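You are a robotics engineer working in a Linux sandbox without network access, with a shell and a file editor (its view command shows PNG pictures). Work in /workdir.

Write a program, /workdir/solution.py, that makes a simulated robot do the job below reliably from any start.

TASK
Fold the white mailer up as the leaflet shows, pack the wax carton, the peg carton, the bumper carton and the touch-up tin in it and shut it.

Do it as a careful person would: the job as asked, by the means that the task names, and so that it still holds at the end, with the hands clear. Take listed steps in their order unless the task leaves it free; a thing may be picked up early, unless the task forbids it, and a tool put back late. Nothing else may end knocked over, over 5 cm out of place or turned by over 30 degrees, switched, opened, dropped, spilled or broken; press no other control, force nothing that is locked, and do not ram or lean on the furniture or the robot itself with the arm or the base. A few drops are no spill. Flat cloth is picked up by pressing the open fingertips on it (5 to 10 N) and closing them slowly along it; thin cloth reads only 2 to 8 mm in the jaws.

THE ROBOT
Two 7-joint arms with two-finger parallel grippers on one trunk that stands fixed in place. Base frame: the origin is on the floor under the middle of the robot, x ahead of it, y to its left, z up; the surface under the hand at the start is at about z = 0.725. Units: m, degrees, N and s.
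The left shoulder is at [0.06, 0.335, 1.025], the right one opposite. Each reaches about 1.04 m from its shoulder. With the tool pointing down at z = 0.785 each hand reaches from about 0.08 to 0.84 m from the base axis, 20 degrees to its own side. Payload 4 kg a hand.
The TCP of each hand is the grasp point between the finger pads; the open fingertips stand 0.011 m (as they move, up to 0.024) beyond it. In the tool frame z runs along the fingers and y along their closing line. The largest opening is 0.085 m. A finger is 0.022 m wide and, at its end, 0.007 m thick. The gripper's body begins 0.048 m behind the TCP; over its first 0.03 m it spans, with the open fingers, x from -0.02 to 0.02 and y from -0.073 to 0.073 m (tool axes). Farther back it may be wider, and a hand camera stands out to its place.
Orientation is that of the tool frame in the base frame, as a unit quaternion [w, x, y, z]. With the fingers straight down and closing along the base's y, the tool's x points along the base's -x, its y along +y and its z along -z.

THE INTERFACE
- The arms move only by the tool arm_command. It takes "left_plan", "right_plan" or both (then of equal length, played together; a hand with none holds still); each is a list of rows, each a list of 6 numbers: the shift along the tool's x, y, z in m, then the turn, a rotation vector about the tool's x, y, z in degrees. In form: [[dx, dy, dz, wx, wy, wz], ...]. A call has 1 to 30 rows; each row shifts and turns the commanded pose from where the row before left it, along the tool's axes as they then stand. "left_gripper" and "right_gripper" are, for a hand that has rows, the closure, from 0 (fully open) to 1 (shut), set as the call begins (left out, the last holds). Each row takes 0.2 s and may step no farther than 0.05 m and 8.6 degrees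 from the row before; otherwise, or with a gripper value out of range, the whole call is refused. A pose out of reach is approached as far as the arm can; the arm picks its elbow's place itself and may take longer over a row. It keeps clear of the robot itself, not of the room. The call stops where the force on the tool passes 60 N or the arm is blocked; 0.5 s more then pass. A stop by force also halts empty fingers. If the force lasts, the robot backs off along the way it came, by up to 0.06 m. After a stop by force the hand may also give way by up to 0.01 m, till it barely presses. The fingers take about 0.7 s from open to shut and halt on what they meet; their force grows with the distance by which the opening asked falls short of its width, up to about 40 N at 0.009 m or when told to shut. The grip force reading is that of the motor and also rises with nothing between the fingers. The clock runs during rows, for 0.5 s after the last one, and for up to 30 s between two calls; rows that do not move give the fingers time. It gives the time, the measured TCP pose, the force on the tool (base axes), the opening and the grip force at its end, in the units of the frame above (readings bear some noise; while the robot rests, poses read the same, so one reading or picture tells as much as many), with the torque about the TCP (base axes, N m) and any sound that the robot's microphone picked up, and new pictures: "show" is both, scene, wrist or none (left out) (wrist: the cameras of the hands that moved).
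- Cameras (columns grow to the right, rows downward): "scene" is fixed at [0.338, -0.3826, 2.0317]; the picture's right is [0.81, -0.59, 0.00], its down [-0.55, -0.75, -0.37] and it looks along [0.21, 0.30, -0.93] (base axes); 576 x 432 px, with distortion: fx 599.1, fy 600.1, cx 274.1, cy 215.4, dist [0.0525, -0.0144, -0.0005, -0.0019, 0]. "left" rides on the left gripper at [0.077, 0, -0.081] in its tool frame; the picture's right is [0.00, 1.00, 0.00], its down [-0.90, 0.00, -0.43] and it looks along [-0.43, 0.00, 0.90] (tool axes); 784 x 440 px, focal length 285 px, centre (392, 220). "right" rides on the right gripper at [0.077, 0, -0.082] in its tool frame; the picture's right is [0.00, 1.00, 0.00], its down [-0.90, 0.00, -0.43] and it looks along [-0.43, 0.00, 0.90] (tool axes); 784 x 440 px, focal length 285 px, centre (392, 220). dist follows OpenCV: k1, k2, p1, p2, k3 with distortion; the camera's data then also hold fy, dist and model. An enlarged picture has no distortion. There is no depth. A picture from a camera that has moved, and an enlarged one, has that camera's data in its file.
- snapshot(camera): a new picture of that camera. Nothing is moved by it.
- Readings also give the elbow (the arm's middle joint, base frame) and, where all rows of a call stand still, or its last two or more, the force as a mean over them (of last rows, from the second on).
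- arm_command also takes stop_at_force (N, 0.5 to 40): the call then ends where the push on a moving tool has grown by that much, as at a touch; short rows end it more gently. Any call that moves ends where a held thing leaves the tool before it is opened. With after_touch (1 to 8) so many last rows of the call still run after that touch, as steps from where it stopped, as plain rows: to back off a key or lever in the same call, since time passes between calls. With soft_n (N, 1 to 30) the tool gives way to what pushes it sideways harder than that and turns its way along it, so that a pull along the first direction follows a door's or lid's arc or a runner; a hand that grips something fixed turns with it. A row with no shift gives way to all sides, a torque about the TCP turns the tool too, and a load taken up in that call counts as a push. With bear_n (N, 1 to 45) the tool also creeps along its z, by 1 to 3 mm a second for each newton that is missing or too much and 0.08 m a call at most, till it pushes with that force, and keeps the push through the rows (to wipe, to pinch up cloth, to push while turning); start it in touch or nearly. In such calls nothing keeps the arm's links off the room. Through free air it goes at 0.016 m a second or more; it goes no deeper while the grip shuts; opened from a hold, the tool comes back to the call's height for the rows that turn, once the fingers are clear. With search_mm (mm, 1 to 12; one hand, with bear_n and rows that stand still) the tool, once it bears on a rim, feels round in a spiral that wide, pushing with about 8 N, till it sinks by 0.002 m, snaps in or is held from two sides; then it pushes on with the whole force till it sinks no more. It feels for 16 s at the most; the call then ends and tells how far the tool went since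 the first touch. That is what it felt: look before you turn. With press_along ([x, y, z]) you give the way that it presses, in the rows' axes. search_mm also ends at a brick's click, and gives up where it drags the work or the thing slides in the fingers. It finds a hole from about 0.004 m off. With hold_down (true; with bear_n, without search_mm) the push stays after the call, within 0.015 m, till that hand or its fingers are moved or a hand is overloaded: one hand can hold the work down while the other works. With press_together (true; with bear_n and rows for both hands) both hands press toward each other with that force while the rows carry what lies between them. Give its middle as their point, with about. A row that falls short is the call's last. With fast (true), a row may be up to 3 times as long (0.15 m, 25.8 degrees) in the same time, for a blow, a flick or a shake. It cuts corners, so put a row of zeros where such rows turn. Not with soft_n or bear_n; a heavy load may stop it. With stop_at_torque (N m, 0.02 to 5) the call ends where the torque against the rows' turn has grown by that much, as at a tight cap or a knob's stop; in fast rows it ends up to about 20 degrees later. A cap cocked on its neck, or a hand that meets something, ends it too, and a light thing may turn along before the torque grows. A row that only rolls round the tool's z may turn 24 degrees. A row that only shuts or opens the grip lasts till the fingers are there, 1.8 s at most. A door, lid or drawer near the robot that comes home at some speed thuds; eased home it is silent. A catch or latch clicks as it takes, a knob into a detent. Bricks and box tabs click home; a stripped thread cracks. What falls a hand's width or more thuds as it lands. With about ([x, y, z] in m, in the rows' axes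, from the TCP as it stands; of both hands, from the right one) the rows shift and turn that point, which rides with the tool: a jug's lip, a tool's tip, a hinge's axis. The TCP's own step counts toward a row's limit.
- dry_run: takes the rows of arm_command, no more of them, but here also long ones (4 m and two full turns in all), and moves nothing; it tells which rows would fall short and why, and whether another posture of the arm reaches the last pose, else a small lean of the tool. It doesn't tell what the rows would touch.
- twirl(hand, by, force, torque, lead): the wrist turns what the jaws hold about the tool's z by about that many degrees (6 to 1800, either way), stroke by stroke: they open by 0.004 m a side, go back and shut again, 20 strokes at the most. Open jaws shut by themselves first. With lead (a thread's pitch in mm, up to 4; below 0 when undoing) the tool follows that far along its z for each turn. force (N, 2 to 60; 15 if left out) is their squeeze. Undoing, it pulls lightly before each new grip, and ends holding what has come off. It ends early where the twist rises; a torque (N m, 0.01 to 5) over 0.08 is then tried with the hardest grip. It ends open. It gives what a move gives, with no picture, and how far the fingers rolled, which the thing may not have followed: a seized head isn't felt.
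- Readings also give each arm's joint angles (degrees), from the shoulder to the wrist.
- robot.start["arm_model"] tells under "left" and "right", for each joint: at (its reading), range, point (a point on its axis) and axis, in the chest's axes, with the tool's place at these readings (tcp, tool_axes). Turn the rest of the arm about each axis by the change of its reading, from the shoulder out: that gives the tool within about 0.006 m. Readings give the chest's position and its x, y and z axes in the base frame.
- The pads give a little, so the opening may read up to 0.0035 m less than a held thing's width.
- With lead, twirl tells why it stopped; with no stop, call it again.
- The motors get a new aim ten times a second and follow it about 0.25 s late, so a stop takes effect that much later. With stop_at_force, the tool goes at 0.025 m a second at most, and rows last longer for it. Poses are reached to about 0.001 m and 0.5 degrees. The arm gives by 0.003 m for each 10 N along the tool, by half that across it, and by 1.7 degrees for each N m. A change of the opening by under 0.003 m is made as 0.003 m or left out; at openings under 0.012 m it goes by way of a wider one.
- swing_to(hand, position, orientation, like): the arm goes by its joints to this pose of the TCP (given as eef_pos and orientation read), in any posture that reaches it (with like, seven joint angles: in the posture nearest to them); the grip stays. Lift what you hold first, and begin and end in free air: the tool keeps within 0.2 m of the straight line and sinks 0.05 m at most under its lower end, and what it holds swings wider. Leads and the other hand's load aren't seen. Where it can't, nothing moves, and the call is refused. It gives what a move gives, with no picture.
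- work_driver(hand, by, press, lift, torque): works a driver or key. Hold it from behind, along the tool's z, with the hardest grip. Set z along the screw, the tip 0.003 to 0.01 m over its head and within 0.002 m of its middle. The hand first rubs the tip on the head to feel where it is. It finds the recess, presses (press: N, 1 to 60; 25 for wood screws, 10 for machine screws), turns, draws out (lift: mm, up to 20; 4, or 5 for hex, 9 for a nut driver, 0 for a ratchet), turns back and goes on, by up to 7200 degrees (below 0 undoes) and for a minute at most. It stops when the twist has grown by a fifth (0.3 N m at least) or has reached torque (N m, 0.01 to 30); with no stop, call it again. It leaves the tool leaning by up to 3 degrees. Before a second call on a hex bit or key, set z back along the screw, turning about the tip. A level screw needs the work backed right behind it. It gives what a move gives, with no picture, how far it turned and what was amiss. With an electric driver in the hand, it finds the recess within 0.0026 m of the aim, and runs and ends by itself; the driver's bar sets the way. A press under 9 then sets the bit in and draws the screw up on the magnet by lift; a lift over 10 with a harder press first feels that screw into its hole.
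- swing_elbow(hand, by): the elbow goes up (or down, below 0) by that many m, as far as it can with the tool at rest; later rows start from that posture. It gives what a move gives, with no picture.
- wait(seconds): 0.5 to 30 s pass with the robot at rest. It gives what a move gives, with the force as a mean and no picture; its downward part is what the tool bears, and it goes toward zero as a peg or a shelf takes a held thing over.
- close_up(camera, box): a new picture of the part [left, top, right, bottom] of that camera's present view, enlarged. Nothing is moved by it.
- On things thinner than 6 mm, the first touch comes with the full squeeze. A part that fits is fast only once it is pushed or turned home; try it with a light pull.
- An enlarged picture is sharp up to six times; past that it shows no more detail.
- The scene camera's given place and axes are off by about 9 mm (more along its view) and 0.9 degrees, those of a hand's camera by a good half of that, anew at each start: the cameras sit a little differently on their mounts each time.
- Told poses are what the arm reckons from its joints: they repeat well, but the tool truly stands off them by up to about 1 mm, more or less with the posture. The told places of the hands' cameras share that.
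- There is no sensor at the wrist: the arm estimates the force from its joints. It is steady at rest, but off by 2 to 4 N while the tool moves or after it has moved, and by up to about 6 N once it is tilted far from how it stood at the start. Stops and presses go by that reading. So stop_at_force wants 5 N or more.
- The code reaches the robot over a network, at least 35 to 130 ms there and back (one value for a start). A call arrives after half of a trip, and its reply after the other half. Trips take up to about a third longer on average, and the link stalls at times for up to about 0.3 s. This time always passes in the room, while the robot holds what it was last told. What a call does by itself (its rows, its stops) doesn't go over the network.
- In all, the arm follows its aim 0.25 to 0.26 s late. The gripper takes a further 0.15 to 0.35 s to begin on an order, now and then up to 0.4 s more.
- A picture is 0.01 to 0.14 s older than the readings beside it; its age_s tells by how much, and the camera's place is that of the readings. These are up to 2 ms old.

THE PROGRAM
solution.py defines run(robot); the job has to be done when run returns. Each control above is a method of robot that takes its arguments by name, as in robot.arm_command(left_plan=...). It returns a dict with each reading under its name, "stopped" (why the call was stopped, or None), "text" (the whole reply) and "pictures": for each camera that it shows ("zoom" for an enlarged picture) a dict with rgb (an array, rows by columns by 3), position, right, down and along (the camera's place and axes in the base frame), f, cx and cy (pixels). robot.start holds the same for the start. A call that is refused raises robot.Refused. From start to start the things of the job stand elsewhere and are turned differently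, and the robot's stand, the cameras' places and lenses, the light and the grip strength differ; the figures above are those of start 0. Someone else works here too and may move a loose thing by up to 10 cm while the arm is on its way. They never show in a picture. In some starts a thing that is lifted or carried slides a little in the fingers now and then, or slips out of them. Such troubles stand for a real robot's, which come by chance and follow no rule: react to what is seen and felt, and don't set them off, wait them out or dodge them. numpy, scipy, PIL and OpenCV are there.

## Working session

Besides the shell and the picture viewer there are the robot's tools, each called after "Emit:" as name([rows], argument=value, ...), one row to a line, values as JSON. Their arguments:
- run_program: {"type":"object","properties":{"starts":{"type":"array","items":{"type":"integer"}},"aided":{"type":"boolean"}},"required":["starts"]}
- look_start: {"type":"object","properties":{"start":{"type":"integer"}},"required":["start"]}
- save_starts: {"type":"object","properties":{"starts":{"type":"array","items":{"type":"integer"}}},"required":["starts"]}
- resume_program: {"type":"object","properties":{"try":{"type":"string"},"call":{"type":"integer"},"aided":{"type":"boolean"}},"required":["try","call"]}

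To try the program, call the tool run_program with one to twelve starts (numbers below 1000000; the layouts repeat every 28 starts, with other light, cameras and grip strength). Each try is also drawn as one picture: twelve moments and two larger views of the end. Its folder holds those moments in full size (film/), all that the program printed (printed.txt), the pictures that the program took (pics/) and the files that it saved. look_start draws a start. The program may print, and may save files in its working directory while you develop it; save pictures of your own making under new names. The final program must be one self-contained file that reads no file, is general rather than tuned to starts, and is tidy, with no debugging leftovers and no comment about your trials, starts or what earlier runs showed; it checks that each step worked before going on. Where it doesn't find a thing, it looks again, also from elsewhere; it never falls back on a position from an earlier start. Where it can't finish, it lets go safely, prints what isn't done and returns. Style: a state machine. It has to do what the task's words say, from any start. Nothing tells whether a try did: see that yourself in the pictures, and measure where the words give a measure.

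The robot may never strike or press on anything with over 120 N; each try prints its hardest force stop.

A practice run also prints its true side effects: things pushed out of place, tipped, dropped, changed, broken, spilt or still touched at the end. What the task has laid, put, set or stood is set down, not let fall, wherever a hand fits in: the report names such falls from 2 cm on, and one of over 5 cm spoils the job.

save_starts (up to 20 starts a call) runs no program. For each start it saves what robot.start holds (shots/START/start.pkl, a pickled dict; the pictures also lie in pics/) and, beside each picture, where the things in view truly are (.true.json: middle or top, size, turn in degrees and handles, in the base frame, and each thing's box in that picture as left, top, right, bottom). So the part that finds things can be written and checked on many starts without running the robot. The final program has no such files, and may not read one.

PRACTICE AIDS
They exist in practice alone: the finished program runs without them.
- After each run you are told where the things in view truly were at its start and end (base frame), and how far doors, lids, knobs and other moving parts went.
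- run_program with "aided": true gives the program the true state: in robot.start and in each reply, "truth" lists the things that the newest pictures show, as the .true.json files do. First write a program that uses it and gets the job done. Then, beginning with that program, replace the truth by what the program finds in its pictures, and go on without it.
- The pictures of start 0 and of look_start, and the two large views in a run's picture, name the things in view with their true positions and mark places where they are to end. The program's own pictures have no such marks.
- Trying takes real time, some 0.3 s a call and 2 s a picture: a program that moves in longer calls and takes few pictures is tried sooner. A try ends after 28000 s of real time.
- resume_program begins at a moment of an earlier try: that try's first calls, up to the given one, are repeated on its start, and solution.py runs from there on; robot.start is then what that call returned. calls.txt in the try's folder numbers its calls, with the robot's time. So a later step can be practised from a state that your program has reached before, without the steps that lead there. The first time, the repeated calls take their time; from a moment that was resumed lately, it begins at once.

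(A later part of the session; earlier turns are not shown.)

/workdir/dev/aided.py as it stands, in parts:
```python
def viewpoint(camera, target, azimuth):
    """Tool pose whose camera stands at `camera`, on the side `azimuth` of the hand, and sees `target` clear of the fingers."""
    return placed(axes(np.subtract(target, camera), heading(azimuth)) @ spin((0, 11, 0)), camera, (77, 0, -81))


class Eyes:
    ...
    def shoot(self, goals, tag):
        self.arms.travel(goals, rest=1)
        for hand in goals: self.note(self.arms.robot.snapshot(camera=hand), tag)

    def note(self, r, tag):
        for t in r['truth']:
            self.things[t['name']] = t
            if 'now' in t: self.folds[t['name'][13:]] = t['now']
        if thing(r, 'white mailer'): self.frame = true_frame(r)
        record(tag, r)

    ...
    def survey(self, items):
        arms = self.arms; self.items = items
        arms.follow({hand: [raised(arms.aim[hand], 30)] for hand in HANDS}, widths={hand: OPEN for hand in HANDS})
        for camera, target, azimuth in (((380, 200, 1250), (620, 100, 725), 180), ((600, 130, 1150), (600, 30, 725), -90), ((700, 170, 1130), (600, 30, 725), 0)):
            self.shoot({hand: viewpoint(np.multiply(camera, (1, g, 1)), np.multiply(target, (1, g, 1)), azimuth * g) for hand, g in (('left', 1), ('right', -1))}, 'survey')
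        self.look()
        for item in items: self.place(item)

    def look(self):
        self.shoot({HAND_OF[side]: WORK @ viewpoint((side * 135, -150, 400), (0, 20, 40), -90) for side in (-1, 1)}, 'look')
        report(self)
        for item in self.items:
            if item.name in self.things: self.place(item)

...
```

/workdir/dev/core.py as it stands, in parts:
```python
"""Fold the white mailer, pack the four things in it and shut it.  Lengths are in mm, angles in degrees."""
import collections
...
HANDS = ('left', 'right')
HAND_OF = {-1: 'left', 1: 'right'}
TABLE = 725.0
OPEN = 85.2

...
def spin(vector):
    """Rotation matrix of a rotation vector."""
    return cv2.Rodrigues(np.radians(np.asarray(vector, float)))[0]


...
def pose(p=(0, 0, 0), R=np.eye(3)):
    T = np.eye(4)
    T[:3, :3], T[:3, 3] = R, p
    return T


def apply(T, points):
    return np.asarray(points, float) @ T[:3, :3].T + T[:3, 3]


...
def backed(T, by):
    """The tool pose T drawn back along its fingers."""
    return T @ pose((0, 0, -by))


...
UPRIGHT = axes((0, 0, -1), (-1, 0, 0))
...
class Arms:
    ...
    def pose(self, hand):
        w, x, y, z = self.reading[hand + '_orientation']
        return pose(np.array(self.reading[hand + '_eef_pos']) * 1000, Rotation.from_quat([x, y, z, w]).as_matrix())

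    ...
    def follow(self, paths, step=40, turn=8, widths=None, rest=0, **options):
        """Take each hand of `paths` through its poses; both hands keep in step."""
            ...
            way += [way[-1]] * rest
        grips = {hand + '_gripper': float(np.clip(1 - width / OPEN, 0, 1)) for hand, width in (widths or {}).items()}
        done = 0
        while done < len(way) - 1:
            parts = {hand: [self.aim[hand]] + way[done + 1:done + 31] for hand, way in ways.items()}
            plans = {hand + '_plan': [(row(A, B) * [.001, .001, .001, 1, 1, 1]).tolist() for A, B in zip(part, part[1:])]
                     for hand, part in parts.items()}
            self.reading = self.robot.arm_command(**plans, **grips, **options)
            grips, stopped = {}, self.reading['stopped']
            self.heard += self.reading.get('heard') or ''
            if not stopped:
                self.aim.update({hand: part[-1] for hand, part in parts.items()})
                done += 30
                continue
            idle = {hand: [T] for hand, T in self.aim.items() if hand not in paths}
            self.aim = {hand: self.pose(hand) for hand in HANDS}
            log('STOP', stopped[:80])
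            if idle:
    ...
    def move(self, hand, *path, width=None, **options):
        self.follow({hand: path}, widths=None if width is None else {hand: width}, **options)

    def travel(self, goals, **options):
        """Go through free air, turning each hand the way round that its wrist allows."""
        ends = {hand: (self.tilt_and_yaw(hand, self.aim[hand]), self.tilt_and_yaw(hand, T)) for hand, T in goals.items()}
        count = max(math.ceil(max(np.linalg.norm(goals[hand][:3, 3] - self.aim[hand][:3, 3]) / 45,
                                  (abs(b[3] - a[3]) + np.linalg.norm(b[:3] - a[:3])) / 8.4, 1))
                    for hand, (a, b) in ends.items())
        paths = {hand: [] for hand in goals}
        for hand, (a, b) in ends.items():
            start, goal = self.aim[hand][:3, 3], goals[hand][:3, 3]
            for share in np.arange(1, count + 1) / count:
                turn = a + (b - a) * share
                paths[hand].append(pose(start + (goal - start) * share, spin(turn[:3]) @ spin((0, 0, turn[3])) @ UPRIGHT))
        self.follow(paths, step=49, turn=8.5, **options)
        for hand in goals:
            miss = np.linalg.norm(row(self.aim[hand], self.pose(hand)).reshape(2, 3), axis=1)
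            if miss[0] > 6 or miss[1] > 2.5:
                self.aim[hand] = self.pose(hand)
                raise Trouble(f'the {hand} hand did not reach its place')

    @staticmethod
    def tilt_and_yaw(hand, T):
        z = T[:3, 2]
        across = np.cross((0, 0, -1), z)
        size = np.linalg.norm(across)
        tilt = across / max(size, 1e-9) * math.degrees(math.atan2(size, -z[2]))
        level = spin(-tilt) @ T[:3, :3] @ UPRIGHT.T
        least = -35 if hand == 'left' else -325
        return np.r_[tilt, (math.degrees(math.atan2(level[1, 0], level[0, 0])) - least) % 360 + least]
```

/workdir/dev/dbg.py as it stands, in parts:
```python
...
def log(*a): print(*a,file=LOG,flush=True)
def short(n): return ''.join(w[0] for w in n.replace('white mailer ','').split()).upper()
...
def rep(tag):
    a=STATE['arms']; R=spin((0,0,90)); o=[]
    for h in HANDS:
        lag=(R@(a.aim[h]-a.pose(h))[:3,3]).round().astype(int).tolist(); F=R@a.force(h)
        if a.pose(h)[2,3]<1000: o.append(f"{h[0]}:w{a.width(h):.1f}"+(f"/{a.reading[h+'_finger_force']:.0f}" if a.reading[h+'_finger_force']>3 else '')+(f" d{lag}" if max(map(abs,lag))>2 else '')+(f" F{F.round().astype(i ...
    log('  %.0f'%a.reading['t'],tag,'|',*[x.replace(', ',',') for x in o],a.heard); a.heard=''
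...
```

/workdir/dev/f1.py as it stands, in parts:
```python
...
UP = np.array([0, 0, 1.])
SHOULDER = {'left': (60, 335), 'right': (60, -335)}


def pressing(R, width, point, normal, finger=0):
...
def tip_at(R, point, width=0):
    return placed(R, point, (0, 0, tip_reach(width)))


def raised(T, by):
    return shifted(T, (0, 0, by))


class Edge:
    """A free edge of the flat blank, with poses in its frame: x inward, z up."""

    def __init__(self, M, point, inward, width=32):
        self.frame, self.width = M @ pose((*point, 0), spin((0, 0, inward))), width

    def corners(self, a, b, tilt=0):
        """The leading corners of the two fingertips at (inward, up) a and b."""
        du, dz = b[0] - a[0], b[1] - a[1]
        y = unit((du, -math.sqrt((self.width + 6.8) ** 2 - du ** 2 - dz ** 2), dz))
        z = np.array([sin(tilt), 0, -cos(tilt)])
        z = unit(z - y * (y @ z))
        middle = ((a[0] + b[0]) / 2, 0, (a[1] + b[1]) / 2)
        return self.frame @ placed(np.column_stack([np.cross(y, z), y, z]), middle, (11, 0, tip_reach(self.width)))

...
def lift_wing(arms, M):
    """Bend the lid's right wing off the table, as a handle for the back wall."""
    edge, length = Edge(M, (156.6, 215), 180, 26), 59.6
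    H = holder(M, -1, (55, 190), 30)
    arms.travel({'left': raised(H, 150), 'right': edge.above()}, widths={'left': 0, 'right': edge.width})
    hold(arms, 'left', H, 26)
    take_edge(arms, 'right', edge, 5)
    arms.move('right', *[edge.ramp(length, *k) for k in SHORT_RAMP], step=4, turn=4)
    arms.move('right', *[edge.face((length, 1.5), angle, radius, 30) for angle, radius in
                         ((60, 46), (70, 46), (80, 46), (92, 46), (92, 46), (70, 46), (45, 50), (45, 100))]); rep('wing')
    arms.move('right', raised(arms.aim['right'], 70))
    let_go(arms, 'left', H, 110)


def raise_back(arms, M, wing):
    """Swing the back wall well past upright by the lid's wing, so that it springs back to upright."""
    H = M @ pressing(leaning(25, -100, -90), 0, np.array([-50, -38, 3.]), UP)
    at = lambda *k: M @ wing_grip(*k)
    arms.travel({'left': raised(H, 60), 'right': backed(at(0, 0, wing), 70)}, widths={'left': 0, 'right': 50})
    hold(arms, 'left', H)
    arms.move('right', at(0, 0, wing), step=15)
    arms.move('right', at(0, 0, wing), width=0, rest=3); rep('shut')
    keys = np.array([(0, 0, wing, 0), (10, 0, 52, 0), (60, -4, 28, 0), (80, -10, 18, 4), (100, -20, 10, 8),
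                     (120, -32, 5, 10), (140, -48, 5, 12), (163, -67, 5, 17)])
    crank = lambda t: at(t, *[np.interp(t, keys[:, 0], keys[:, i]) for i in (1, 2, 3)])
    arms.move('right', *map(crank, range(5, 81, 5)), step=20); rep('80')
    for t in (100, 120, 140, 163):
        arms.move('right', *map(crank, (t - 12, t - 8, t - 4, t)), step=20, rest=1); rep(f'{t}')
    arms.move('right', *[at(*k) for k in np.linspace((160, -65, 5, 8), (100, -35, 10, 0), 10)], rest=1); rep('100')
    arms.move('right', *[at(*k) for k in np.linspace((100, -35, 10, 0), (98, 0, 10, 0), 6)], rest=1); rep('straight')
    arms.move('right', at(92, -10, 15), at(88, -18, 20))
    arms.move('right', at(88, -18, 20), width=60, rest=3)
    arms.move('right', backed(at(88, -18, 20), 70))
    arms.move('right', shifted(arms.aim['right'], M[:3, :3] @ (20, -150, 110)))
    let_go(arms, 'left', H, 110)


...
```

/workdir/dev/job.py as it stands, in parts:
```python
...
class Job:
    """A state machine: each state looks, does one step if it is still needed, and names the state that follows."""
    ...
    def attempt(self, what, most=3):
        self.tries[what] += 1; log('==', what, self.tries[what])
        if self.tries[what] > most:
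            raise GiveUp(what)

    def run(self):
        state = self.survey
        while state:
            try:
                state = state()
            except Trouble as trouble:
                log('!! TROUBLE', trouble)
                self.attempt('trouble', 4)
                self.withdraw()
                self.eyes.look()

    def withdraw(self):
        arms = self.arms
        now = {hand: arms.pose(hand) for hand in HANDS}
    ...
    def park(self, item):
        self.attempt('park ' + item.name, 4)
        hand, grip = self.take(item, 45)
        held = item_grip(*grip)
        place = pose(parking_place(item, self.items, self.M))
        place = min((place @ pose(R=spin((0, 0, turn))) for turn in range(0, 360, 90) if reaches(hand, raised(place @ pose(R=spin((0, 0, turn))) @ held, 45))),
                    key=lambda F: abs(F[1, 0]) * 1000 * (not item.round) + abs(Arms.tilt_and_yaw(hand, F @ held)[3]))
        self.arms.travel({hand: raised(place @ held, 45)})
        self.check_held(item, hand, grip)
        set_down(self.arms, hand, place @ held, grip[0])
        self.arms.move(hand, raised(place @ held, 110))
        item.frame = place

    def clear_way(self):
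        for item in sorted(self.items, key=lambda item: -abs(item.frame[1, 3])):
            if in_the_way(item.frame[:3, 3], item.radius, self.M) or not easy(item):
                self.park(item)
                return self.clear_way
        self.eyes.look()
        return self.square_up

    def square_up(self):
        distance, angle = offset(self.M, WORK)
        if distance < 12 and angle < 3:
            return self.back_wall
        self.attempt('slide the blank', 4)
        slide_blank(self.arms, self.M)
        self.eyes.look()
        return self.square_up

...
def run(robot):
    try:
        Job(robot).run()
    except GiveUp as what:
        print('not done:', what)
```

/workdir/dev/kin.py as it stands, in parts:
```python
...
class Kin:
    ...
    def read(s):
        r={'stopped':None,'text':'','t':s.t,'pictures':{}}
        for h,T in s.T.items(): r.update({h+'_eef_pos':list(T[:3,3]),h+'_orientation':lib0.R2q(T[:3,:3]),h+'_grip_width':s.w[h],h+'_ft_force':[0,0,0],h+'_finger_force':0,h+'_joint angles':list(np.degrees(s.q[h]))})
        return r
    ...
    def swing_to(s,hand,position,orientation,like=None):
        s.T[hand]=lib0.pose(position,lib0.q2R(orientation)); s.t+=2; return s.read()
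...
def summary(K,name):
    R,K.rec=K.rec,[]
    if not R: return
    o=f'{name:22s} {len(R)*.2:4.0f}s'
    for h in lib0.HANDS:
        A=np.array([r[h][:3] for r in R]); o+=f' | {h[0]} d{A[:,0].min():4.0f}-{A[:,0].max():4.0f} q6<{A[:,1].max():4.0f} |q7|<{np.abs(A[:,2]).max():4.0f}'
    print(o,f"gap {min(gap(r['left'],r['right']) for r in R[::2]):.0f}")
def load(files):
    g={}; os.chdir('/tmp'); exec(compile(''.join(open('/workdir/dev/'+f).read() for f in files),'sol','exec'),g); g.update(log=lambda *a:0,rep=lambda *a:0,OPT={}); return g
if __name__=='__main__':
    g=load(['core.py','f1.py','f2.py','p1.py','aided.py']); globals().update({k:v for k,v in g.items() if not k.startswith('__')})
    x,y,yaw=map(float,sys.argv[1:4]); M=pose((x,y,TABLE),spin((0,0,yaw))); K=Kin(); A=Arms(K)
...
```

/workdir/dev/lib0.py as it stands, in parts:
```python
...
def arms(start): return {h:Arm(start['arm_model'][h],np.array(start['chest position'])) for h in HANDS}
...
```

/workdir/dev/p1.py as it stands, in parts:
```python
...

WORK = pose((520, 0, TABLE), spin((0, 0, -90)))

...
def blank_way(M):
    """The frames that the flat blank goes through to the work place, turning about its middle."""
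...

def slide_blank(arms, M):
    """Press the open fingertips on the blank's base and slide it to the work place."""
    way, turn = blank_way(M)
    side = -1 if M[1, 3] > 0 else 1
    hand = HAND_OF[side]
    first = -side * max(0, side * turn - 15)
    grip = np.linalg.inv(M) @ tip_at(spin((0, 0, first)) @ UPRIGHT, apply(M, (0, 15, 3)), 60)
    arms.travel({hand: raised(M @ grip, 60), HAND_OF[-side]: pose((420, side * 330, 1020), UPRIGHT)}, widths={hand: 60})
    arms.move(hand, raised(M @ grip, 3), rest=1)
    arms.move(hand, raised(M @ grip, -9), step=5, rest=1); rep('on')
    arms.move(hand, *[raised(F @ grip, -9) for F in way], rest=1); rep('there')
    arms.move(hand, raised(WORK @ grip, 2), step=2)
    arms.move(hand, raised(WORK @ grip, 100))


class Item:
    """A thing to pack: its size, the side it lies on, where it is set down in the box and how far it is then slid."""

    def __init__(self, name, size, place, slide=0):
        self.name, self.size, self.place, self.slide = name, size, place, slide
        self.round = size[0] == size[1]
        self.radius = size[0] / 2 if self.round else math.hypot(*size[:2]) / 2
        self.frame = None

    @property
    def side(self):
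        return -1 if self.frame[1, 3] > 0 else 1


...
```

View /tmp/a.png

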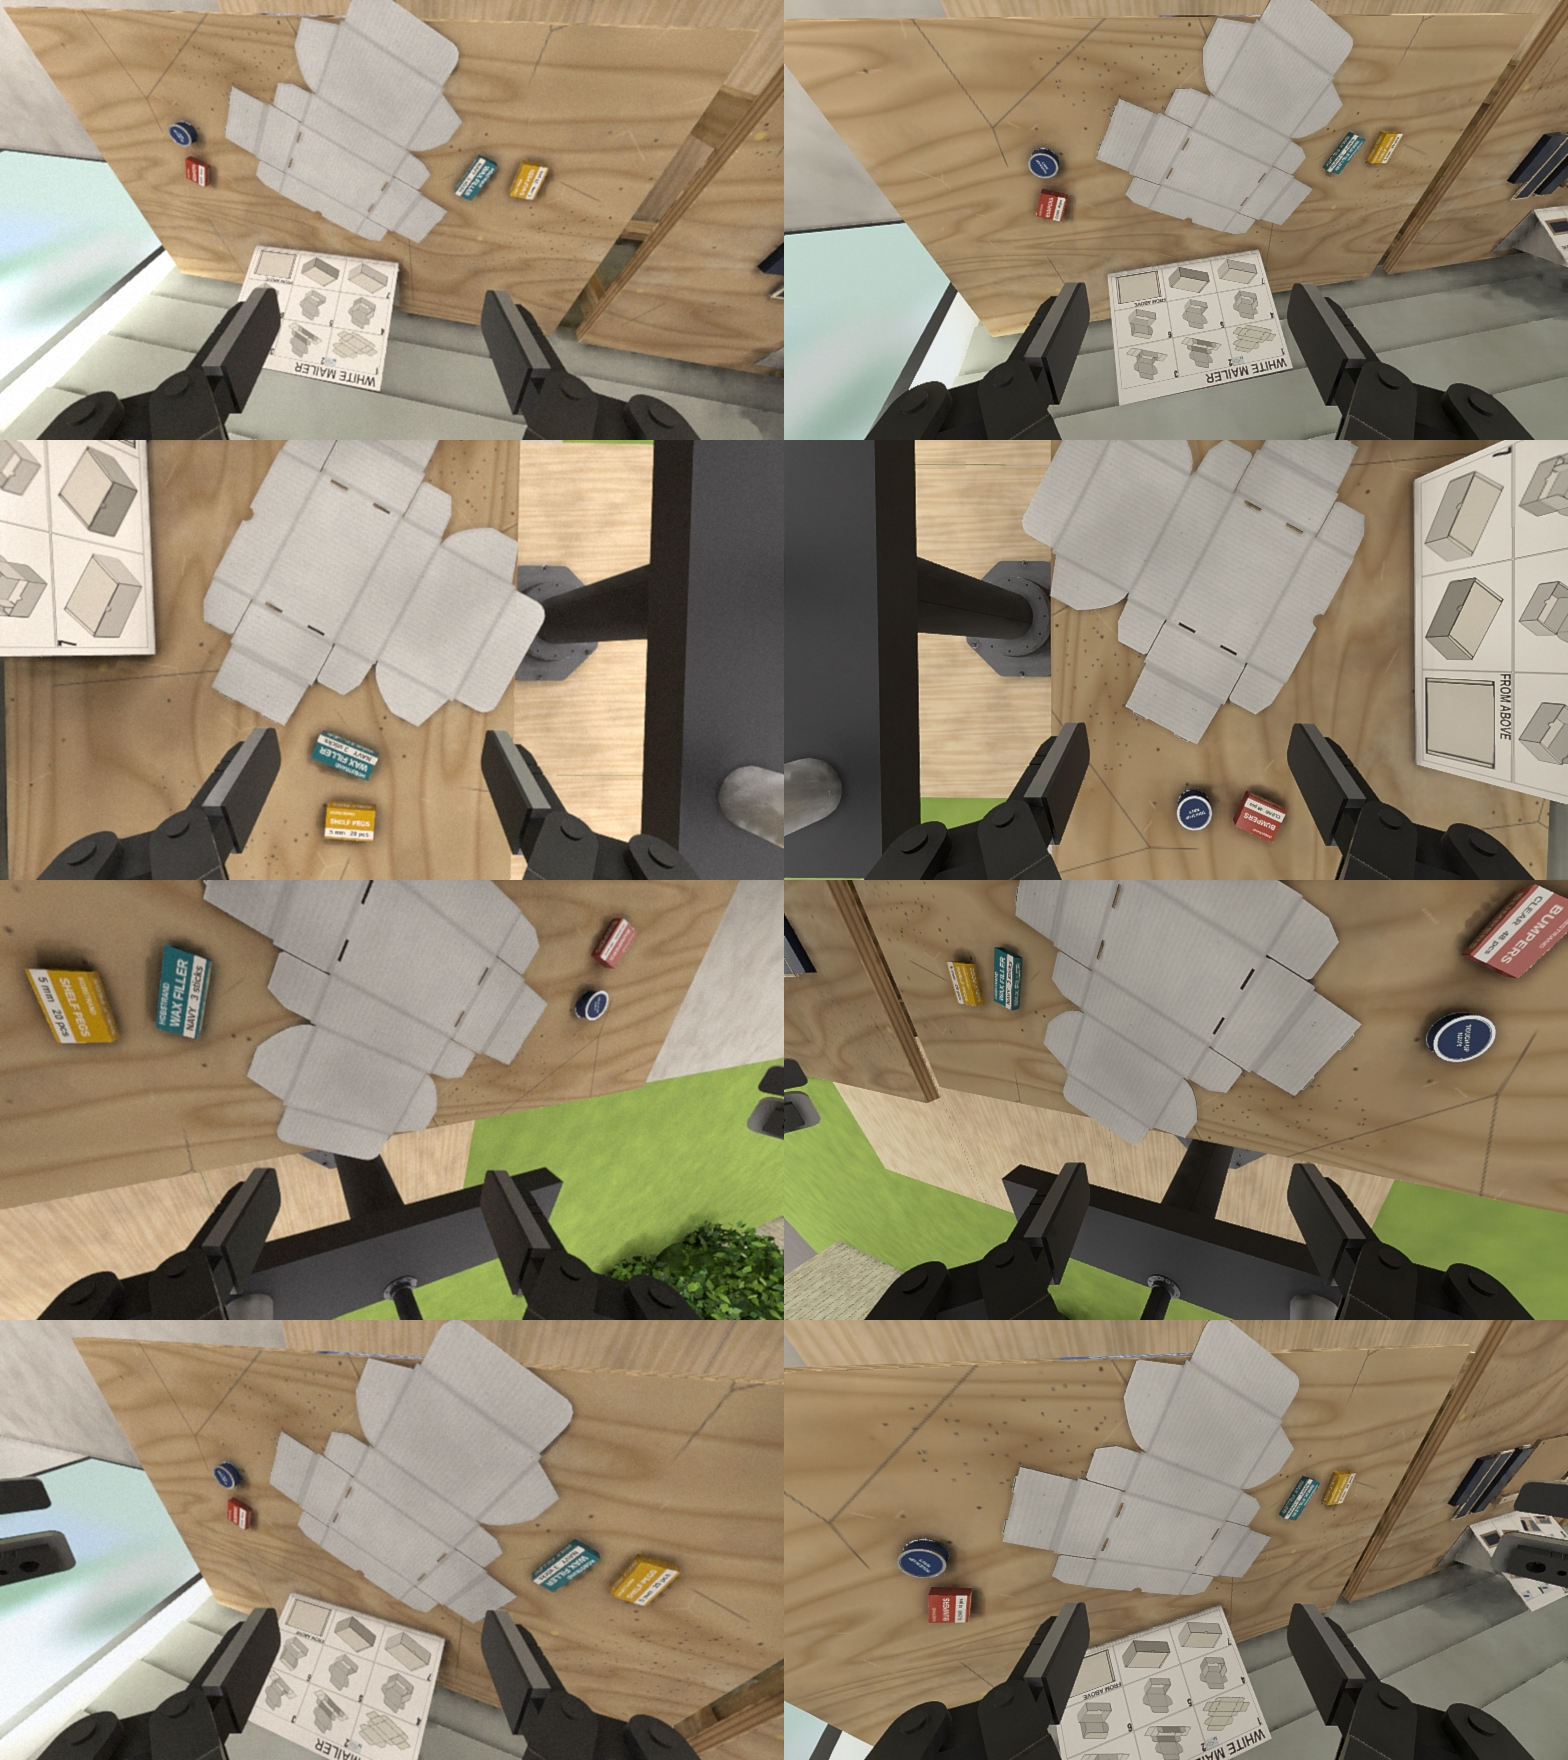

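```bash
cd /workdir/dev; mkdir -p old/c3; cp *.py old/c3/; python3 - <<'EOF'
import re
def sub(f,a,b,n=1):
    s=open(f).read(); assert a in s,(f,a); open(f,'w').write(s.replace(a,b) if n==0 else s.replace(a,b,n))
sub('core.py','''            grips, stopped = {}, self.reading['stopped']
''','''            short = re.search(r'out of reach.*', self.reading['text'])
            grips, stopped = {}, self.reading['stopped'] or short and short.group()
''')
sub('core.py','''    @staticmethod
    def tilt_and_yaw''','''    def unwind(self):
        """Bring both arms to the posture that `travel` counts on: elbows out, wrists wound the same way."""
        for hand in sorted(HANDS, key=lambda hand: abs(self.aim[hand][1, 3])):
            T = pose((450, SHOULDER[hand][1] * .8, 1050), UPRIGHT)
            self.reading = self.robot.swing_to(hand=hand, position=(T[:3, 3] / 1000).tolist(), orientation=[0, 0, 1, 0],
                                               like=[-15, 20, -40, 90, 15, 75, 150])
            self.aim[hand] = self.pose(hand) if self.reading['stopped'] else T

    @staticmethod
    def tilt_and_yaw''')
sub('core.py',"TABLE = 725.0\n","SHOULDER = {'left': (60, 335), 'right': (60, -335)}\nTABLE = 725.0\n")
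sub('core.py',"            if miss[0] > 6","            if miss[0] > 1.5: log('MISS', hand, miss)\n            if miss[0] > 6")
sub('f1.py',"SHOULDER = {'left': (60, 335), 'right': (60, -335)}\n","")
sub('f1.py','''    def __init__(self, M, point, inward, width=32):
        self.frame, self.width = M @ pose((*point, 0), spin((0, 0, inward))), width
''','''    def __init__(self, M, point, inward, width=32, swapped=False):
        self.frame, self.width, self.swapped = M @ pose((*point, 0), spin((0, 0, inward))), width, swapped
''')
sub('f1.py',"        du, dz = b[0] - a[0], b[1] - a[1]\n","        du, dz = np.subtract(a, b) if self.swapped else np.subtract(b, a)\n")
sub('f1.py',"Edge(M, (156.6, 215), 180, 26)","Edge(M, (156.6, 215), 180, 26, True)")
sub('f1.py',"backed(at(0, 0, wing), 70)}","backed(at(0, 0, wing), 50)}")
sub('p1.py',"WORK = pose((520, 0, TABLE), spin((0, 0, -90)))","WORK = pose((503, 0, TABLE), spin((0, 0, -91)))")
s=open('p1.py').read(); a=s.index('def slide_blank'); b=s.index('class Item')
s=s[:a]+'''def slide_blank(arms, M):
    """Press both hands on the flat blank and slide it toward the work place, as far as one hold can turn it."""
    way, turn = blank_way(M)
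    stages = max(1, math.ceil(abs(turn) / 55))
    way = way[:math.ceil((len(way) - 1) / stages) + 1]
    middle = way[len(way) // 2]
    grips = {HAND_OF[side]: np.linalg.inv(middle) @ tip_at(spin((0, 0, -side * 40)) @ UPRIGHT, apply(middle, (0, 40, 3)) - (0, side * 130, 0))
             for side in (-1, 1)}
    at = lambda frames, height: {hand: [raised(F @ grip, height) for F in frames] for hand, grip in grips.items()}
    arms.travel({hand: path[0] for hand, path in at([M], 60).items()}, widths={hand: 0 for hand in HANDS})
    arms.follow(at([M], 3), rest=1)
    arms.follow(at([M], -9), step=5, rest=1); rep('on')
    arms.follow(at(way, -9), rest=1); rep('there')
    arms.follow(at(way[-1:], 1), step=1.3)
    arms.follow(at(way[-1:], 100))
    return way[-1]


'''+s[b:]
open('p1.py','w').write(s)
sub('aided.py','''        arms.follow({hand: [raised(arms.aim[hand], 30)] for hand in HANDS}, widths={hand: OPEN for hand in HANDS})
''','''        arms.unwind()
''')
sub('aided.py',"        self.arms.travel(goals, rest=1)\n","        self.arms.travel(goals, rest=1, widths={hand: OPEN for hand in goals})\n")
sub('aided.py','''        self.shoot({HAND_OF[side]: WORK @ viewpoint((side * 135, -150, 400), (0, 20, 40), -90) for side in (-1, 1)}, 'look')
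''','''        self.shoot({HAND_OF[side]: WORK @ viewpoint((side * 250, -40, 400), (0, 30, 60), 90 + 90 * side) for side in (-1, 1)}, 'side')
        self.shoot({HAND_OF[side]: WORK @ viewpoint((side * 150, -160, 440), (0, 30, 70), -90) for side in (-1, 1)}, 'look')
''')
sub('aided.py',"            self.things[t['name']] = t\n","""            was = self.things.get(t['name'], t)
            if 'now' not in t and 'centre' in t and np.linalg.norm(np.subtract(was['centre'], t['centre'])) > .008: log('   moved', t['name'], t['centre'], t['yaw'])
            self.things[t['name']] = t
""")
sub('job.py','''        if distance < 12 and angle < 3:''','''        if distance < 8 and angle < 2:''')
sub('job.py',"        self.attempt('slide the blank', 4)","        self.attempt('slide the blank', 6)")
sub('job.py','''        self.eyes.look()
        return self.square_up

    def square_up''','''        return self.square_up

    def square_up''')
sub('job.py','''        self.eyes.look()
        return self.square_up

    def back_wall''','''        self.eyes.look()
        return self.clear_way

    def back_wall''')
sub('job.py','''    except GiveUp as what:
        print('not done:', what)''','''    except GiveUp as what:
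        print('not done:', what)
    except Exception:
        import traceback; log(traceback.format_exc()[-700:])''')
sub('job.py',"        self.arms.move(hand, raised(place @ held, 110))\n","        self.arms.move(hand, raised(place @ held, 110))\n")
EOF
python3 kin.py 503 0 -91 | cut -c1-110
cat > kplan.py <<'EOF'
import kin,pickle,json,glob,numpy as np,collections
g=kin.load(['core.py','f1.py','f2.py','p1.py','aided.py','job.py']); globals().update({k:v for k,v in g.items() if not k.startswith('__')})
class E:
    def __init__(s,arms): s.arms=arms; s.folds=collections.defaultdict(float)
    def look(s): s.arms.travel({HAND_OF[side]: WORK @ viewpoint((side * 150, -160, 440), (0, 30, 70), -90) for side in (-1, 1)})
    def find(s,*a): pass
g['Eyes']=E
def sl(arms,M): J.eyes.frame=slide_blank(arms,M)
g['slide_blank']=sl
for i in range(28):
    T={t['name']:t for f in glob.glob(f'/workdir/shots/{i}/pics/*.true.json') for t in (lambda j:j if isinstance(j,list) else j['things'])(json.load(open(f)))}
    K=kin.Kin(); J=Job(K); F=lambda n:pose((*np.array(T[n]['centre'][:2])*1000,TABLE),spin((0,0,T[n]['yaw'])))
    J.eyes.frame=F('white mailer'); J.check_held=lambda *a:0
    for it in J.items: it.frame=F(it.name)
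    st=J.clear_way; J.eyes.look()
    try:
        while st!=J.back_wall: st=st()
    except Exception as e: print(repr(e))
    kin.summary(K,f"{i} p{sum(v for k,v in J.tries.items() if 'park' in k)} s{J.tries['slide the blank']}")
EOF
python3 kplan.py
```

```text
lift_wing                20s | l d 471- 664 q6<  74 |q7|< 146 | r d 467- 703 q6<  81 |q7|< 151 gap 90
raise_back               28s | l d 363- 471 q6<  53 |q7|< 146 | r d 331- 719 q6<  90 |q7|< 177 gap 162
raise_front              30s | l d 311- 471 q6<  53 |q7|< 165 | r d 445- 470 q6<  52 |q7|< 161 gap 53
ears r                   26s | l d 444- 471 q6<  53 |q7|< 146 | r d 308- 595 q6<  60 |q7|< 180 gap 169
ears l                   26s | l d 322- 610 q6<  63 |q7|< 179 | r d 431- 467 q6<  52 |q7|< 142 gap 185
lift r                   21s | l d 471- 529 q6<  53 |q7|< 146 | r d 422- 494 q6<  61 |q7|< 145 gap 54
lift l                   21s | l d 409- 493 q6<  63 |q7|< 147 | r d 467- 526 q6<  52 |q7|< 142 gap 55
upright                   7s | l d 471- 471 q6<  53 |q7|< 146 | r d 467- 531 q6<  63 |q7|< 142 gap 128
roll_left                41s | l d 362- 523 q6<  63 |q7|< 179 | r d 467- 552 q6<  61 |q7|< 142 gap 17
roll_right               36s | l d 351- 471 q6<  53 |q7|< 146 | r d 363- 521 q6<  61 |q7|< 180 gap 96
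wing l                   35s | l d 348- 562 q6<  64 |q7|< 180 | r d 467- 700 q6<  96 |q7|< 142 gap 90
wing r                   34s | l d 471- 694 q6<  95 |q7|< 146 | r d 346- 548 q6<  61 |q7|< 180 gap 90
tuck                     28s | l d 335- 667 q6<  86 |q7|< 177 | r d 356- 467 q6<  52 |q7|< 142 gap 118
lid                      36s | l d 411- 684 q6<  93 |q7|< 177 | r d 414- 467 q6<  52 |q7|< 142 gap 55
551.5999999999951
0 p3 s1                  38s | l d 468- 646 q6<  75 |q7|< 164 | r d 474- 710 q6<  87 |q7|< 167 gap 82
1 p2 s1                  29s | l d 483- 677 q6<  75 |q7|< 148 | r d 476- 680 q6<  68 |q7|< 172 gap 82
2 p2 s1                  38s | l d 406- 700 q6<  75 |q7|< 155 | r d 470- 570 q6<  66 |q7|< 152 gap 82
3 p2 s1                  44s | l d 483- 682 q6<  75 |q7|< 165 | r d 477- 635 q6<  66 |q7|< 152 gap 82
4 p3 s1                  38s | l d 481- 716 q6<  75 |q7|< 171 | r d 478- 566 q6<  66 |q7|< 163 gap 82
5 p1 s1                  20s | l d 478- 605 q6<  75 |q7|< 148 | r d 479- 617 q6<  66 |q7|< 162 gap 82
6 p2 s1                  28s | l d 451- 699 q6<  75 |q7|< 178 | r d 477- 570 q6<  66 |q7|< 152 gap 82
7 p2 s1                  31s | l d 483- 658 q6<  75 |q7|< 169 | r d 474- 682 q6<  66 |q7|< 177 gap 82
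8 p1 s3                  41s | l d 422- 650 q6<  75 |q7|< 180 | r d 465- 702 q6<  79 |q7|< 152 gap 82
9 p2 s1                  28s | l d 477- 564 q6<  75 |q7|< 164 | r d 475- 701 q6<  66 |q7|< 180 gap 82
10 p2 s1                 27s | l d 479- 548 q6<  75 |q7|< 148 | r d 457- 638 q6<  66 |q7|< 162 gap 82
11 p3 s1                 39s | l d 483- 686 q6<  83 |q7|< 163 | r d 405- 688 q6<  66 |q7|< 157 gap 82
12 p2 s1                 34s | l d 482- 703 q6<  81 |q7|< 164 | r d 475- 547 q6<  66 |q7|< 152 gap 82
13 p3 s4                 72s | l d 469- 703 q6<  79 |q7|< 162 | r d 408- 699 q6<  67 |q7|< 179 gap 82
14 p2 s3                 48s | l d 436- 654 q6<  75 |q7|< 164 | r d 458- 631 q6<  66 |q7|< 152 gap 82
15 p3 s1                 44s | l d 482- 710 q6<  75 |q7|< 177 | r d 478- 638 q6<  70 |q7|< 165 gap 82
16 p3 s1                 36s | l d 472- 719 q6<  84 |q7|< 175 | r d 479- 690 q6<  66 |q7|< 180 gap 82
17 p1 s1                 19s | l d 482- 591 q6<  75 |q7|< 148 | r d 478- 701 q6<  73 |q7|< 164 gap 82
18 p2 s1                 30s | l d 451- 634 q6<  75 |q7|< 159 | r d 475- 607 q6<  66 |q7|< 179 gap 82
19 p1 s1                 18s | l d 481- 605 q6<  75 |q7|< 148 | r d 471- 586 q6<  66 |q7|< 152 gap 82
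20 p2 s1                 36s | l d 407- 651 q6<  76 |q7|< 162 | r d 476- 585 q6<  66 |q7|< 152 gap 82
21 p3 s1                 35s | l d 465- 569 q6<  75 |q7|< 161 | r d 406- 715 q6<  76 |q7|< 179 gap 82
22 p2 s1                 27s | l d 480- 557 q6<  75 |q7|< 148 | r d 476- 664 q6<  66 |q7|< 165 gap 82
23 p3 s1                 36s | l d 482- 640 q6<  75 |q7|< 164 | r d 478- 709 q6<  66 |q7|< 176 gap 82
24 p2 s1                 30s | l d 421- 613 q6<  75 |q7|< 156 | r d 477- 663 q6<  71 |q7|< 155 gap 82
25 p3 s1                 34s | l d 479- 558 q6<  75 |q7|< 164 | r d 467- 633 q6<  66 |q7|< 162 gap 82
26 p2 s1                 41s | l d 483- 715 q6<  79 |q7|< 168 | r d 477- 716 q6<  85 |q7|< 162 gap 82
27 p2 s1                 29s | l d 479- 619 q6<  75 |q7|< 148 | r d 477- 708 q6<  90 |q7|< 178 gap 82
```

```bash
cd /workdir/dev; ./mk.sh core.py dbg.py f1.py f2.py p1.py aided.py job.py
```

```text
built
```

Emit:
run_program(starts=[8,3,12], aided=true)

```text
start 8: the program ran to its end; ended at 159 s after 100 calls; force stops 0; side effects: none; picture: runs/041_start8/film.png
truly, at the start (base frame, m): white mailer middle [0.689, -0.015, 0.726], turned 62.0 degrees; wax carton middle [0.659, 0.276, 0.733], turned -22.0 degrees; white mailer inside top [0.685, -0.013, 0.728], turned 62.0 degrees; peg carton middle [0.65, 0.373, 0.735], turned 176.0 degrees; bumper carton middle [0.72, -0.368, 0.734], turned 156.0 degrees; touch-up tin middle [0.622, -0.356, 0.737], turned -162.0 degrees; white mailer right lid wing middle [0.568, 0.187, 0.726], turned to 0.0 degrees (shut 90.0, open 0.0); white mailer tuck flap middle [0.428, 0.122, 0.726], turned to -0.0 degrees (shut 90.0, open 0.0); white mailer lid middle [0.512, 0.078, 0.726], turned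 to 0.0 degrees (shut 90.0, open 0.0); white mailer right back ear middle [0.664, 0.151, 0.726], turned to 0.0 degrees (shut 90.0, open 0.0); white mailer left inner wall middle [0.588, -0.207, 0.726], turned to 0.0 degrees (shut 90.0, open 0.0); white mailer left wall top middle [0.605, -0.174, 0.726], turned to 0.0 degrees (shut 90.0, open 0.0); white mailer back wall middle [0.6, 0.032, 0.726], turned to -0.0 degrees (shut 90.0, open 0.0); white mailer left back ear middle [0.538, -0.088, 0.726], turned to 0.0 degrees (shut 90.0, open 0.0); white mailer left outer wall middle [0.622, -0.141, 0.726], turned to 0.0 degrees (shut 90.0, open 0.0); white mailer left lid wing middle [0.454, -0.03, 0.726], turned to 0.0 degrees (shut 90.0, open 0.0)
truly, at the end (base frame, m): white mailer middle [0.521, -0.02, 0.727], turned -78.0 degrees; wax carton middle [0.526, 0.37, 0.733], turned 0.0 degrees; white mailer inside top [0.525, -0.019, 0.728], turned -78.0 degrees; peg carton middle [0.65, 0.373, 0.735], turned 176.0 degrees; bumper carton middle [0.72, -0.368, 0.734], turned 156.0 degrees; touch-up tin middle [0.622, -0.356, 0.737], turned -162.0 degrees; white mailer right front ear middle [0.453, -0.173, 0.727], turned to 0.1 degrees (shut 90.0, open 0.0); white mailer left wall top middle [0.482, 0.156, 0.727], turned to 0.1 degrees (shut 90.0, open 0.0); white mailer left outer wall middle [0.49, 0.119, 0.727], turned to 0.0 degrees (shut 90.0, open 0.0); white mailer left front ear middle [0.395, 0.091, 0.727], turned to 0.1 degrees (shut 90.0, open 0.0); white mailer left inner wall middle [0.474, 0.192, 0.727], turned to 0.1 degrees (shut 90.0, open 0.0); white mailer front wall middle [0.423, -0.041, 0.727], turned to 0.1 degrees (shut 90.0, open 0.0); white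 mailer right outer wall middle [0.551, -0.159, 0.727], turned to 0.0 degrees (shut 90.0, open 0.0); white mailer right wall top middle [0.559, -0.195, 0.727], turned to -0.0 degrees (shut 90.0, open 0.0); white mailer left back ear middle [0.589, 0.133, 0.726], turned to 0.0 degrees (shut 90.0, open 0.0); white mailer right inner wall middle [0.567, -0.231, 0.727], turned to 0.0 degrees (shut 90.0, open 0.0)
truly, parts that move: white mailer right lid wing turns from 90 (shut) to 0 (open) degrees: 0 at the start, 0 to 0.1 on the way, 0.1 at the end; white mailer tuck flap turns from 90 (shut) to 0 (open) degrees: -0 at the start, -0 to -0 on the way, 0 at the end; white mailer lid turns from 90 (shut) to 0 (open) degrees: 0 at the start, 0 to 0 on the way, 0 at the end; white mailer right back ear turns from 90 (shut) to 0 (open) degrees: 0 at the start, 0 to 0.1 on the way, 0.1 at the end; white mailer left inner wall turns from 90 (shut) to 0 (open) degrees: 0 at the start, 0 to 0.1 on the way, 0.1 at the end; white mailer left wall top turns from 90 (shut) to 0 (open) degrees: 0 at the start, 0 to 0.1 on the way, 0.1 at the end; white mailer back wall turns from 90 (shut) to 0 (open) degrees: -0 at the start, -0 to -0 on the way, -0 at the end; white mailer left back ear turns from 90 (shut) to 0 (open) degrees: 0 at the start, 0 to 0.2 on the way, 0 at the end
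not done: slide the blank

start 3: the program ran to its end; ended at 223 s after 130 calls; force stops 0; side effects: none; picture: runs/041_start3/film.png
truly, at the start (base frame, m): white mailer middle [0.614, -0.044, 0.726], turned -81.0 degrees; wax carton middle [0.604, 0.351, 0.733], turned -59.0 degrees; white mailer inside top [0.617, -0.044, 0.728], turned -81.0 degrees; peg carton middle [0.747, 0.235, 0.735], turned 112.0 degrees; bumper carton middle [0.722, -0.409, 0.734], turned -55.0 degrees; touch-up tin middle [0.545, -0.345, 0.737], turned -153.0 degrees; white mailer left inner wall middle [0.579, 0.17, 0.726], turned to 0.0 degrees (shut 90.0, open 0.0); white mailer left wall top middle [0.585, 0.133, 0.726], turned to 0.0 degrees (shut 90.0, open 0.0); white mailer left front ear middle [0.494, 0.073, 0.726], turned to -0.0 degrees (shut 90.0, open 0.0); white mailer left outer wall middle [0.591, 0.096, 0.726], turned to 0.0 degrees (shut 90.0, open 0.0); white mailer right inner wall middle [0.648, -0.258, 0.726], turned to 0.0 degrees (shut 90.0, open 0.0); white mailer right front ear middle [0.537, -0.193, 0.726], turned to -0.0 degrees (shut 90.0, open 0.0); white mailer right wall top middle [0.643, -0.222, 0.726], turned to 0.0 degrees (shut 90.0, open 0.0); white mailer left back ear middle [0.69, 0.105, 0.726], turned to 0.0 degrees (shut 90.0, open 0.0); white mailer right outer wall middle [0.636, -0.185, 0.726], turned to 0.0 degrees (shut 90.0, open 0.0); white mailer front wall middle [0.515, -0.06, 0.726], turned to 0.0 degrees (shut 90.0, open 0.0)
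truly, at the end (base frame, m): white mailer middle [0.506, -0.002, 0.727], turned -90.0 degrees; wax carton middle [0.598, 0.37, 0.733], turned -179.0 degrees; white mailer inside top [0.51, -0.002, 0.728], turned -90.0 degrees; peg carton middle [0.749, 0.29, 0.735], turned -180.0 degrees; bumper carton middle [0.722, -0.409, 0.734], turned -55.0 degrees; touch-up tin middle [0.545, -0.345, 0.737], turned -153.0 degrees; white mailer right front ear middle [0.406, -0.136, 0.727], turned to 0.0 degrees (shut 90.0, open 0.0); white mailer left front ear middle [0.407, 0.134, 0.727], turned to 0.0 degrees (shut 90.0, open 0.0); white mailer left outer wall middle [0.506, 0.141, 0.727], turned to 0.0 degrees (shut 90.0, open 0.0); white mailer right outer wall middle [0.505, -0.144, 0.727], turned to 0.0 degrees (shut 90.0, open 0.0); white mailer left wall top middle [0.506, 0.178, 0.727], turned to 0.1 degrees (shut 90.0, open 0.0); white mailer right wall top middle [0.505, -0.182, 0.727], turned to 0.1 degrees (shut 90.0, open 0.0); white mailer left inner wall middle [0.506, 0.215, 0.727], turned to 0.0 degrees (shut 90.0, open 0.0); white mailer right inner wall middle [0.505, -0.218, 0.727], turned to 0.0 degrees (shut 90.0, open 0.0); white mailer front wall middle [0.405, -0.001, 0.727], turned to 0.0 degrees (shut 90.0, open 0.0); white mailer left back ear middle [0.605, 0.133, 0.727], turned to 0.1 degrees (shut 90.0, open 0.0)
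truly, parts that move: white mailer left inner wall turns from 90 (shut) to 0 (open) degrees: 0 at the start, 0 to 0 on the way, 0 at the end; white mailer left wall top turns from 90 (shut) to 0 (open) degrees: 0 at the start, 0 to 0.1 on the way, 0.1 at the end; white mailer left front ear turns from 90 (shut) to 0 (open) degrees: -0 at the start, -0 to -0 on the way, 0 at the end; white mailer left outer wall turns from 90 (shut) to 0 (open) degrees: 0 at the start, 0 to 0 on the way, 0 at the end; white mailer right inner wall turns from 90 (shut) to 0 (open) degrees: 0 at the start, 0 to 0 on the way, 0 at the end; white mailer right front ear turns from 90 (shut) to 0 (open) degrees: -0 at the start, -0 to -0 on the way, 0 at the end; white mailer right wall top turns from 90 (shut) to 0 (open) degrees: 0 at the start, 0 to 0.1 on the way, 0.1 at the end; white mailer left back ear turns from 90 (shut) to 0 (open) degrees: 0 at the start, 0 to 0.1 on the way, 0.1 at the end
not done: lift wing

start 12: the program ran to its end; ended at 203 s after 114 calls; force stops 0; side effects: none; picture: runs/041_start12/film.png
truly, at the start (base frame, m): white mailer middle [0.548, -0.125, 0.726], turned -88.0 degrees; wax carton middle [0.735, 0.147, 0.733], turned 64.0 degrees; white mailer inside top [0.552, -0.125, 0.728], turned -88.0 degrees; peg carton middle [0.906, 0.203, 0.735], turned -41.0 degrees; bumper carton middle [0.733, -0.375, 0.734], turned -171.0 degrees; touch-up tin middle [0.607, -0.515, 0.737], turned 168.0 degrees; white mailer right front ear middle [0.454, -0.263, 0.726], turned to -0.0 degrees (shut 90.0, open 0.0); white mailer right outer wall middle [0.554, -0.267, 0.726], turned to 0.0 degrees (shut 90.0, open 0.0);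 white mailer right wall top middle [0.555, -0.304, 0.726], turned to 0.0 degrees (shut 90.0, open 0.0); white mailer right inner wall middle [0.556, -0.341, 0.726], turned to 0.0 degrees (shut 90.0, open 0.0); white mailer front wall middle [0.448, -0.129, 0.726], turned to 0.0 degrees (shut 90.0, open 0.0); white mailer right back ear middle [0.652, -0.256, 0.726], turned to 0.0 degrees (shut 90.0, open 0.0); white mailer back wall middle [0.649, -0.121, 0.726], turned to -0.0 degrees (shut 90.0, open 0.0); white mailer left front ear middle [0.443, 0.006, 0.726], turned to -0.0 degrees (shut 90.0, open 0.0); white mailer right lid wing middle [0.753, -0.239, 0.726], turned to 0.0 degrees (shut 90.0, open 0.0); white mailer left outer wall middle [0.542, 0.018, 0.726], turned to 0.0 degrees (shut 90.0, open 0.0)
truly, at the end (base frame, m): white mailer middle [0.503, -0.002, 0.727], turned -91.0 degrees; wax carton middle [0.646, 0.36, 0.733], turned 0.0 degrees; white mailer inside top [0.507, -0.002, 0.728], turned -91.0 degrees; peg carton middle [0.75, 0.29, 0.735], turned 0.0 degrees; bumper carton middle [0.733, -0.375, 0.734], turned -171.0 degrees; touch-up tin middle [0.607, -0.515, 0.737], turned 168.0 degrees; white mailer right front ear middle [0.402, -0.135, 0.727], turned to 0.0 degrees (shut 90.0, open 0.0); white mailer left front ear middle [0.406, 0.135, 0.727], turned to 0.0 degrees (shut 90.0, open 0.0); white mailer right outer wall middle [0.501, -0.144, 0.727], turned to -0.0 degrees (shut 90.0, open 0.0); white mailer left outer wall middle [0.505, 0.141, 0.727], turned to 0.0 degrees (shut 90.0, open 0.0); white mailer right wall top middle [0.5, -0.182, 0.727], turned to 0.1 degrees (shut 90.0, open 0.0); white mailer left wall top middle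 [0.506, 0.178, 0.727], turned to 0.1 degrees (shut 90.0, open 0.0); white mailer right inner wall middle [0.5, -0.218, 0.727], turned to -0.0 degrees (shut 90.0, open 0.0); white mailer left inner wall middle [0.506, 0.215, 0.727], turned to 0.0 degrees (shut 90.0, open 0.0); white mailer front wall middle [0.403, 0.0, 0.726], turned to 0.0 degrees (shut 90.0, open 0.0); white mailer right back ear middle [0.6, -0.138, 0.727], turned to 0.0 degrees (shut 90.0, open 0.0)
truly, parts that move: white mailer right front ear turns from 90 (shut) to 0 (open) degrees: -0 at the start, -0 to -0 on the way, 0 at the end; white mailer right outer wall turns from 90 (shut) to 0 (open) degrees: 0 at the start, 0 to 0 on the way, -0 at the end; white mailer right wall top turns from 90 (shut) to 0 (open) degrees: 0 at the start, 0 to 0.1 on the way, 0.1 at the end; white mailer right inner wall turns from 90 (shut) to 0 (open) degrees: 0 at the start, 0 to 0 on the way, -0 at the end; white mailer front wall turns from 90 (shut) to 0 (open) degrees: 0 at the start, 0 to 0 on the way, 0 at the end; white mailer right back ear turns from 90 (shut) to 0 (open) degrees: 0 at the start, 0 to 0 on the way, 0 at the end; white mailer back wall turns from 90 (shut) to 0 (open) degrees: -0 at the start, -0 to -0 on the way, -0 at the end; white mailer left front ear turns from 90 (shut) to 0 (open) degrees: -0 at the start, -0 to -0 on the way, 0 at the end
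not done: lift wing
```

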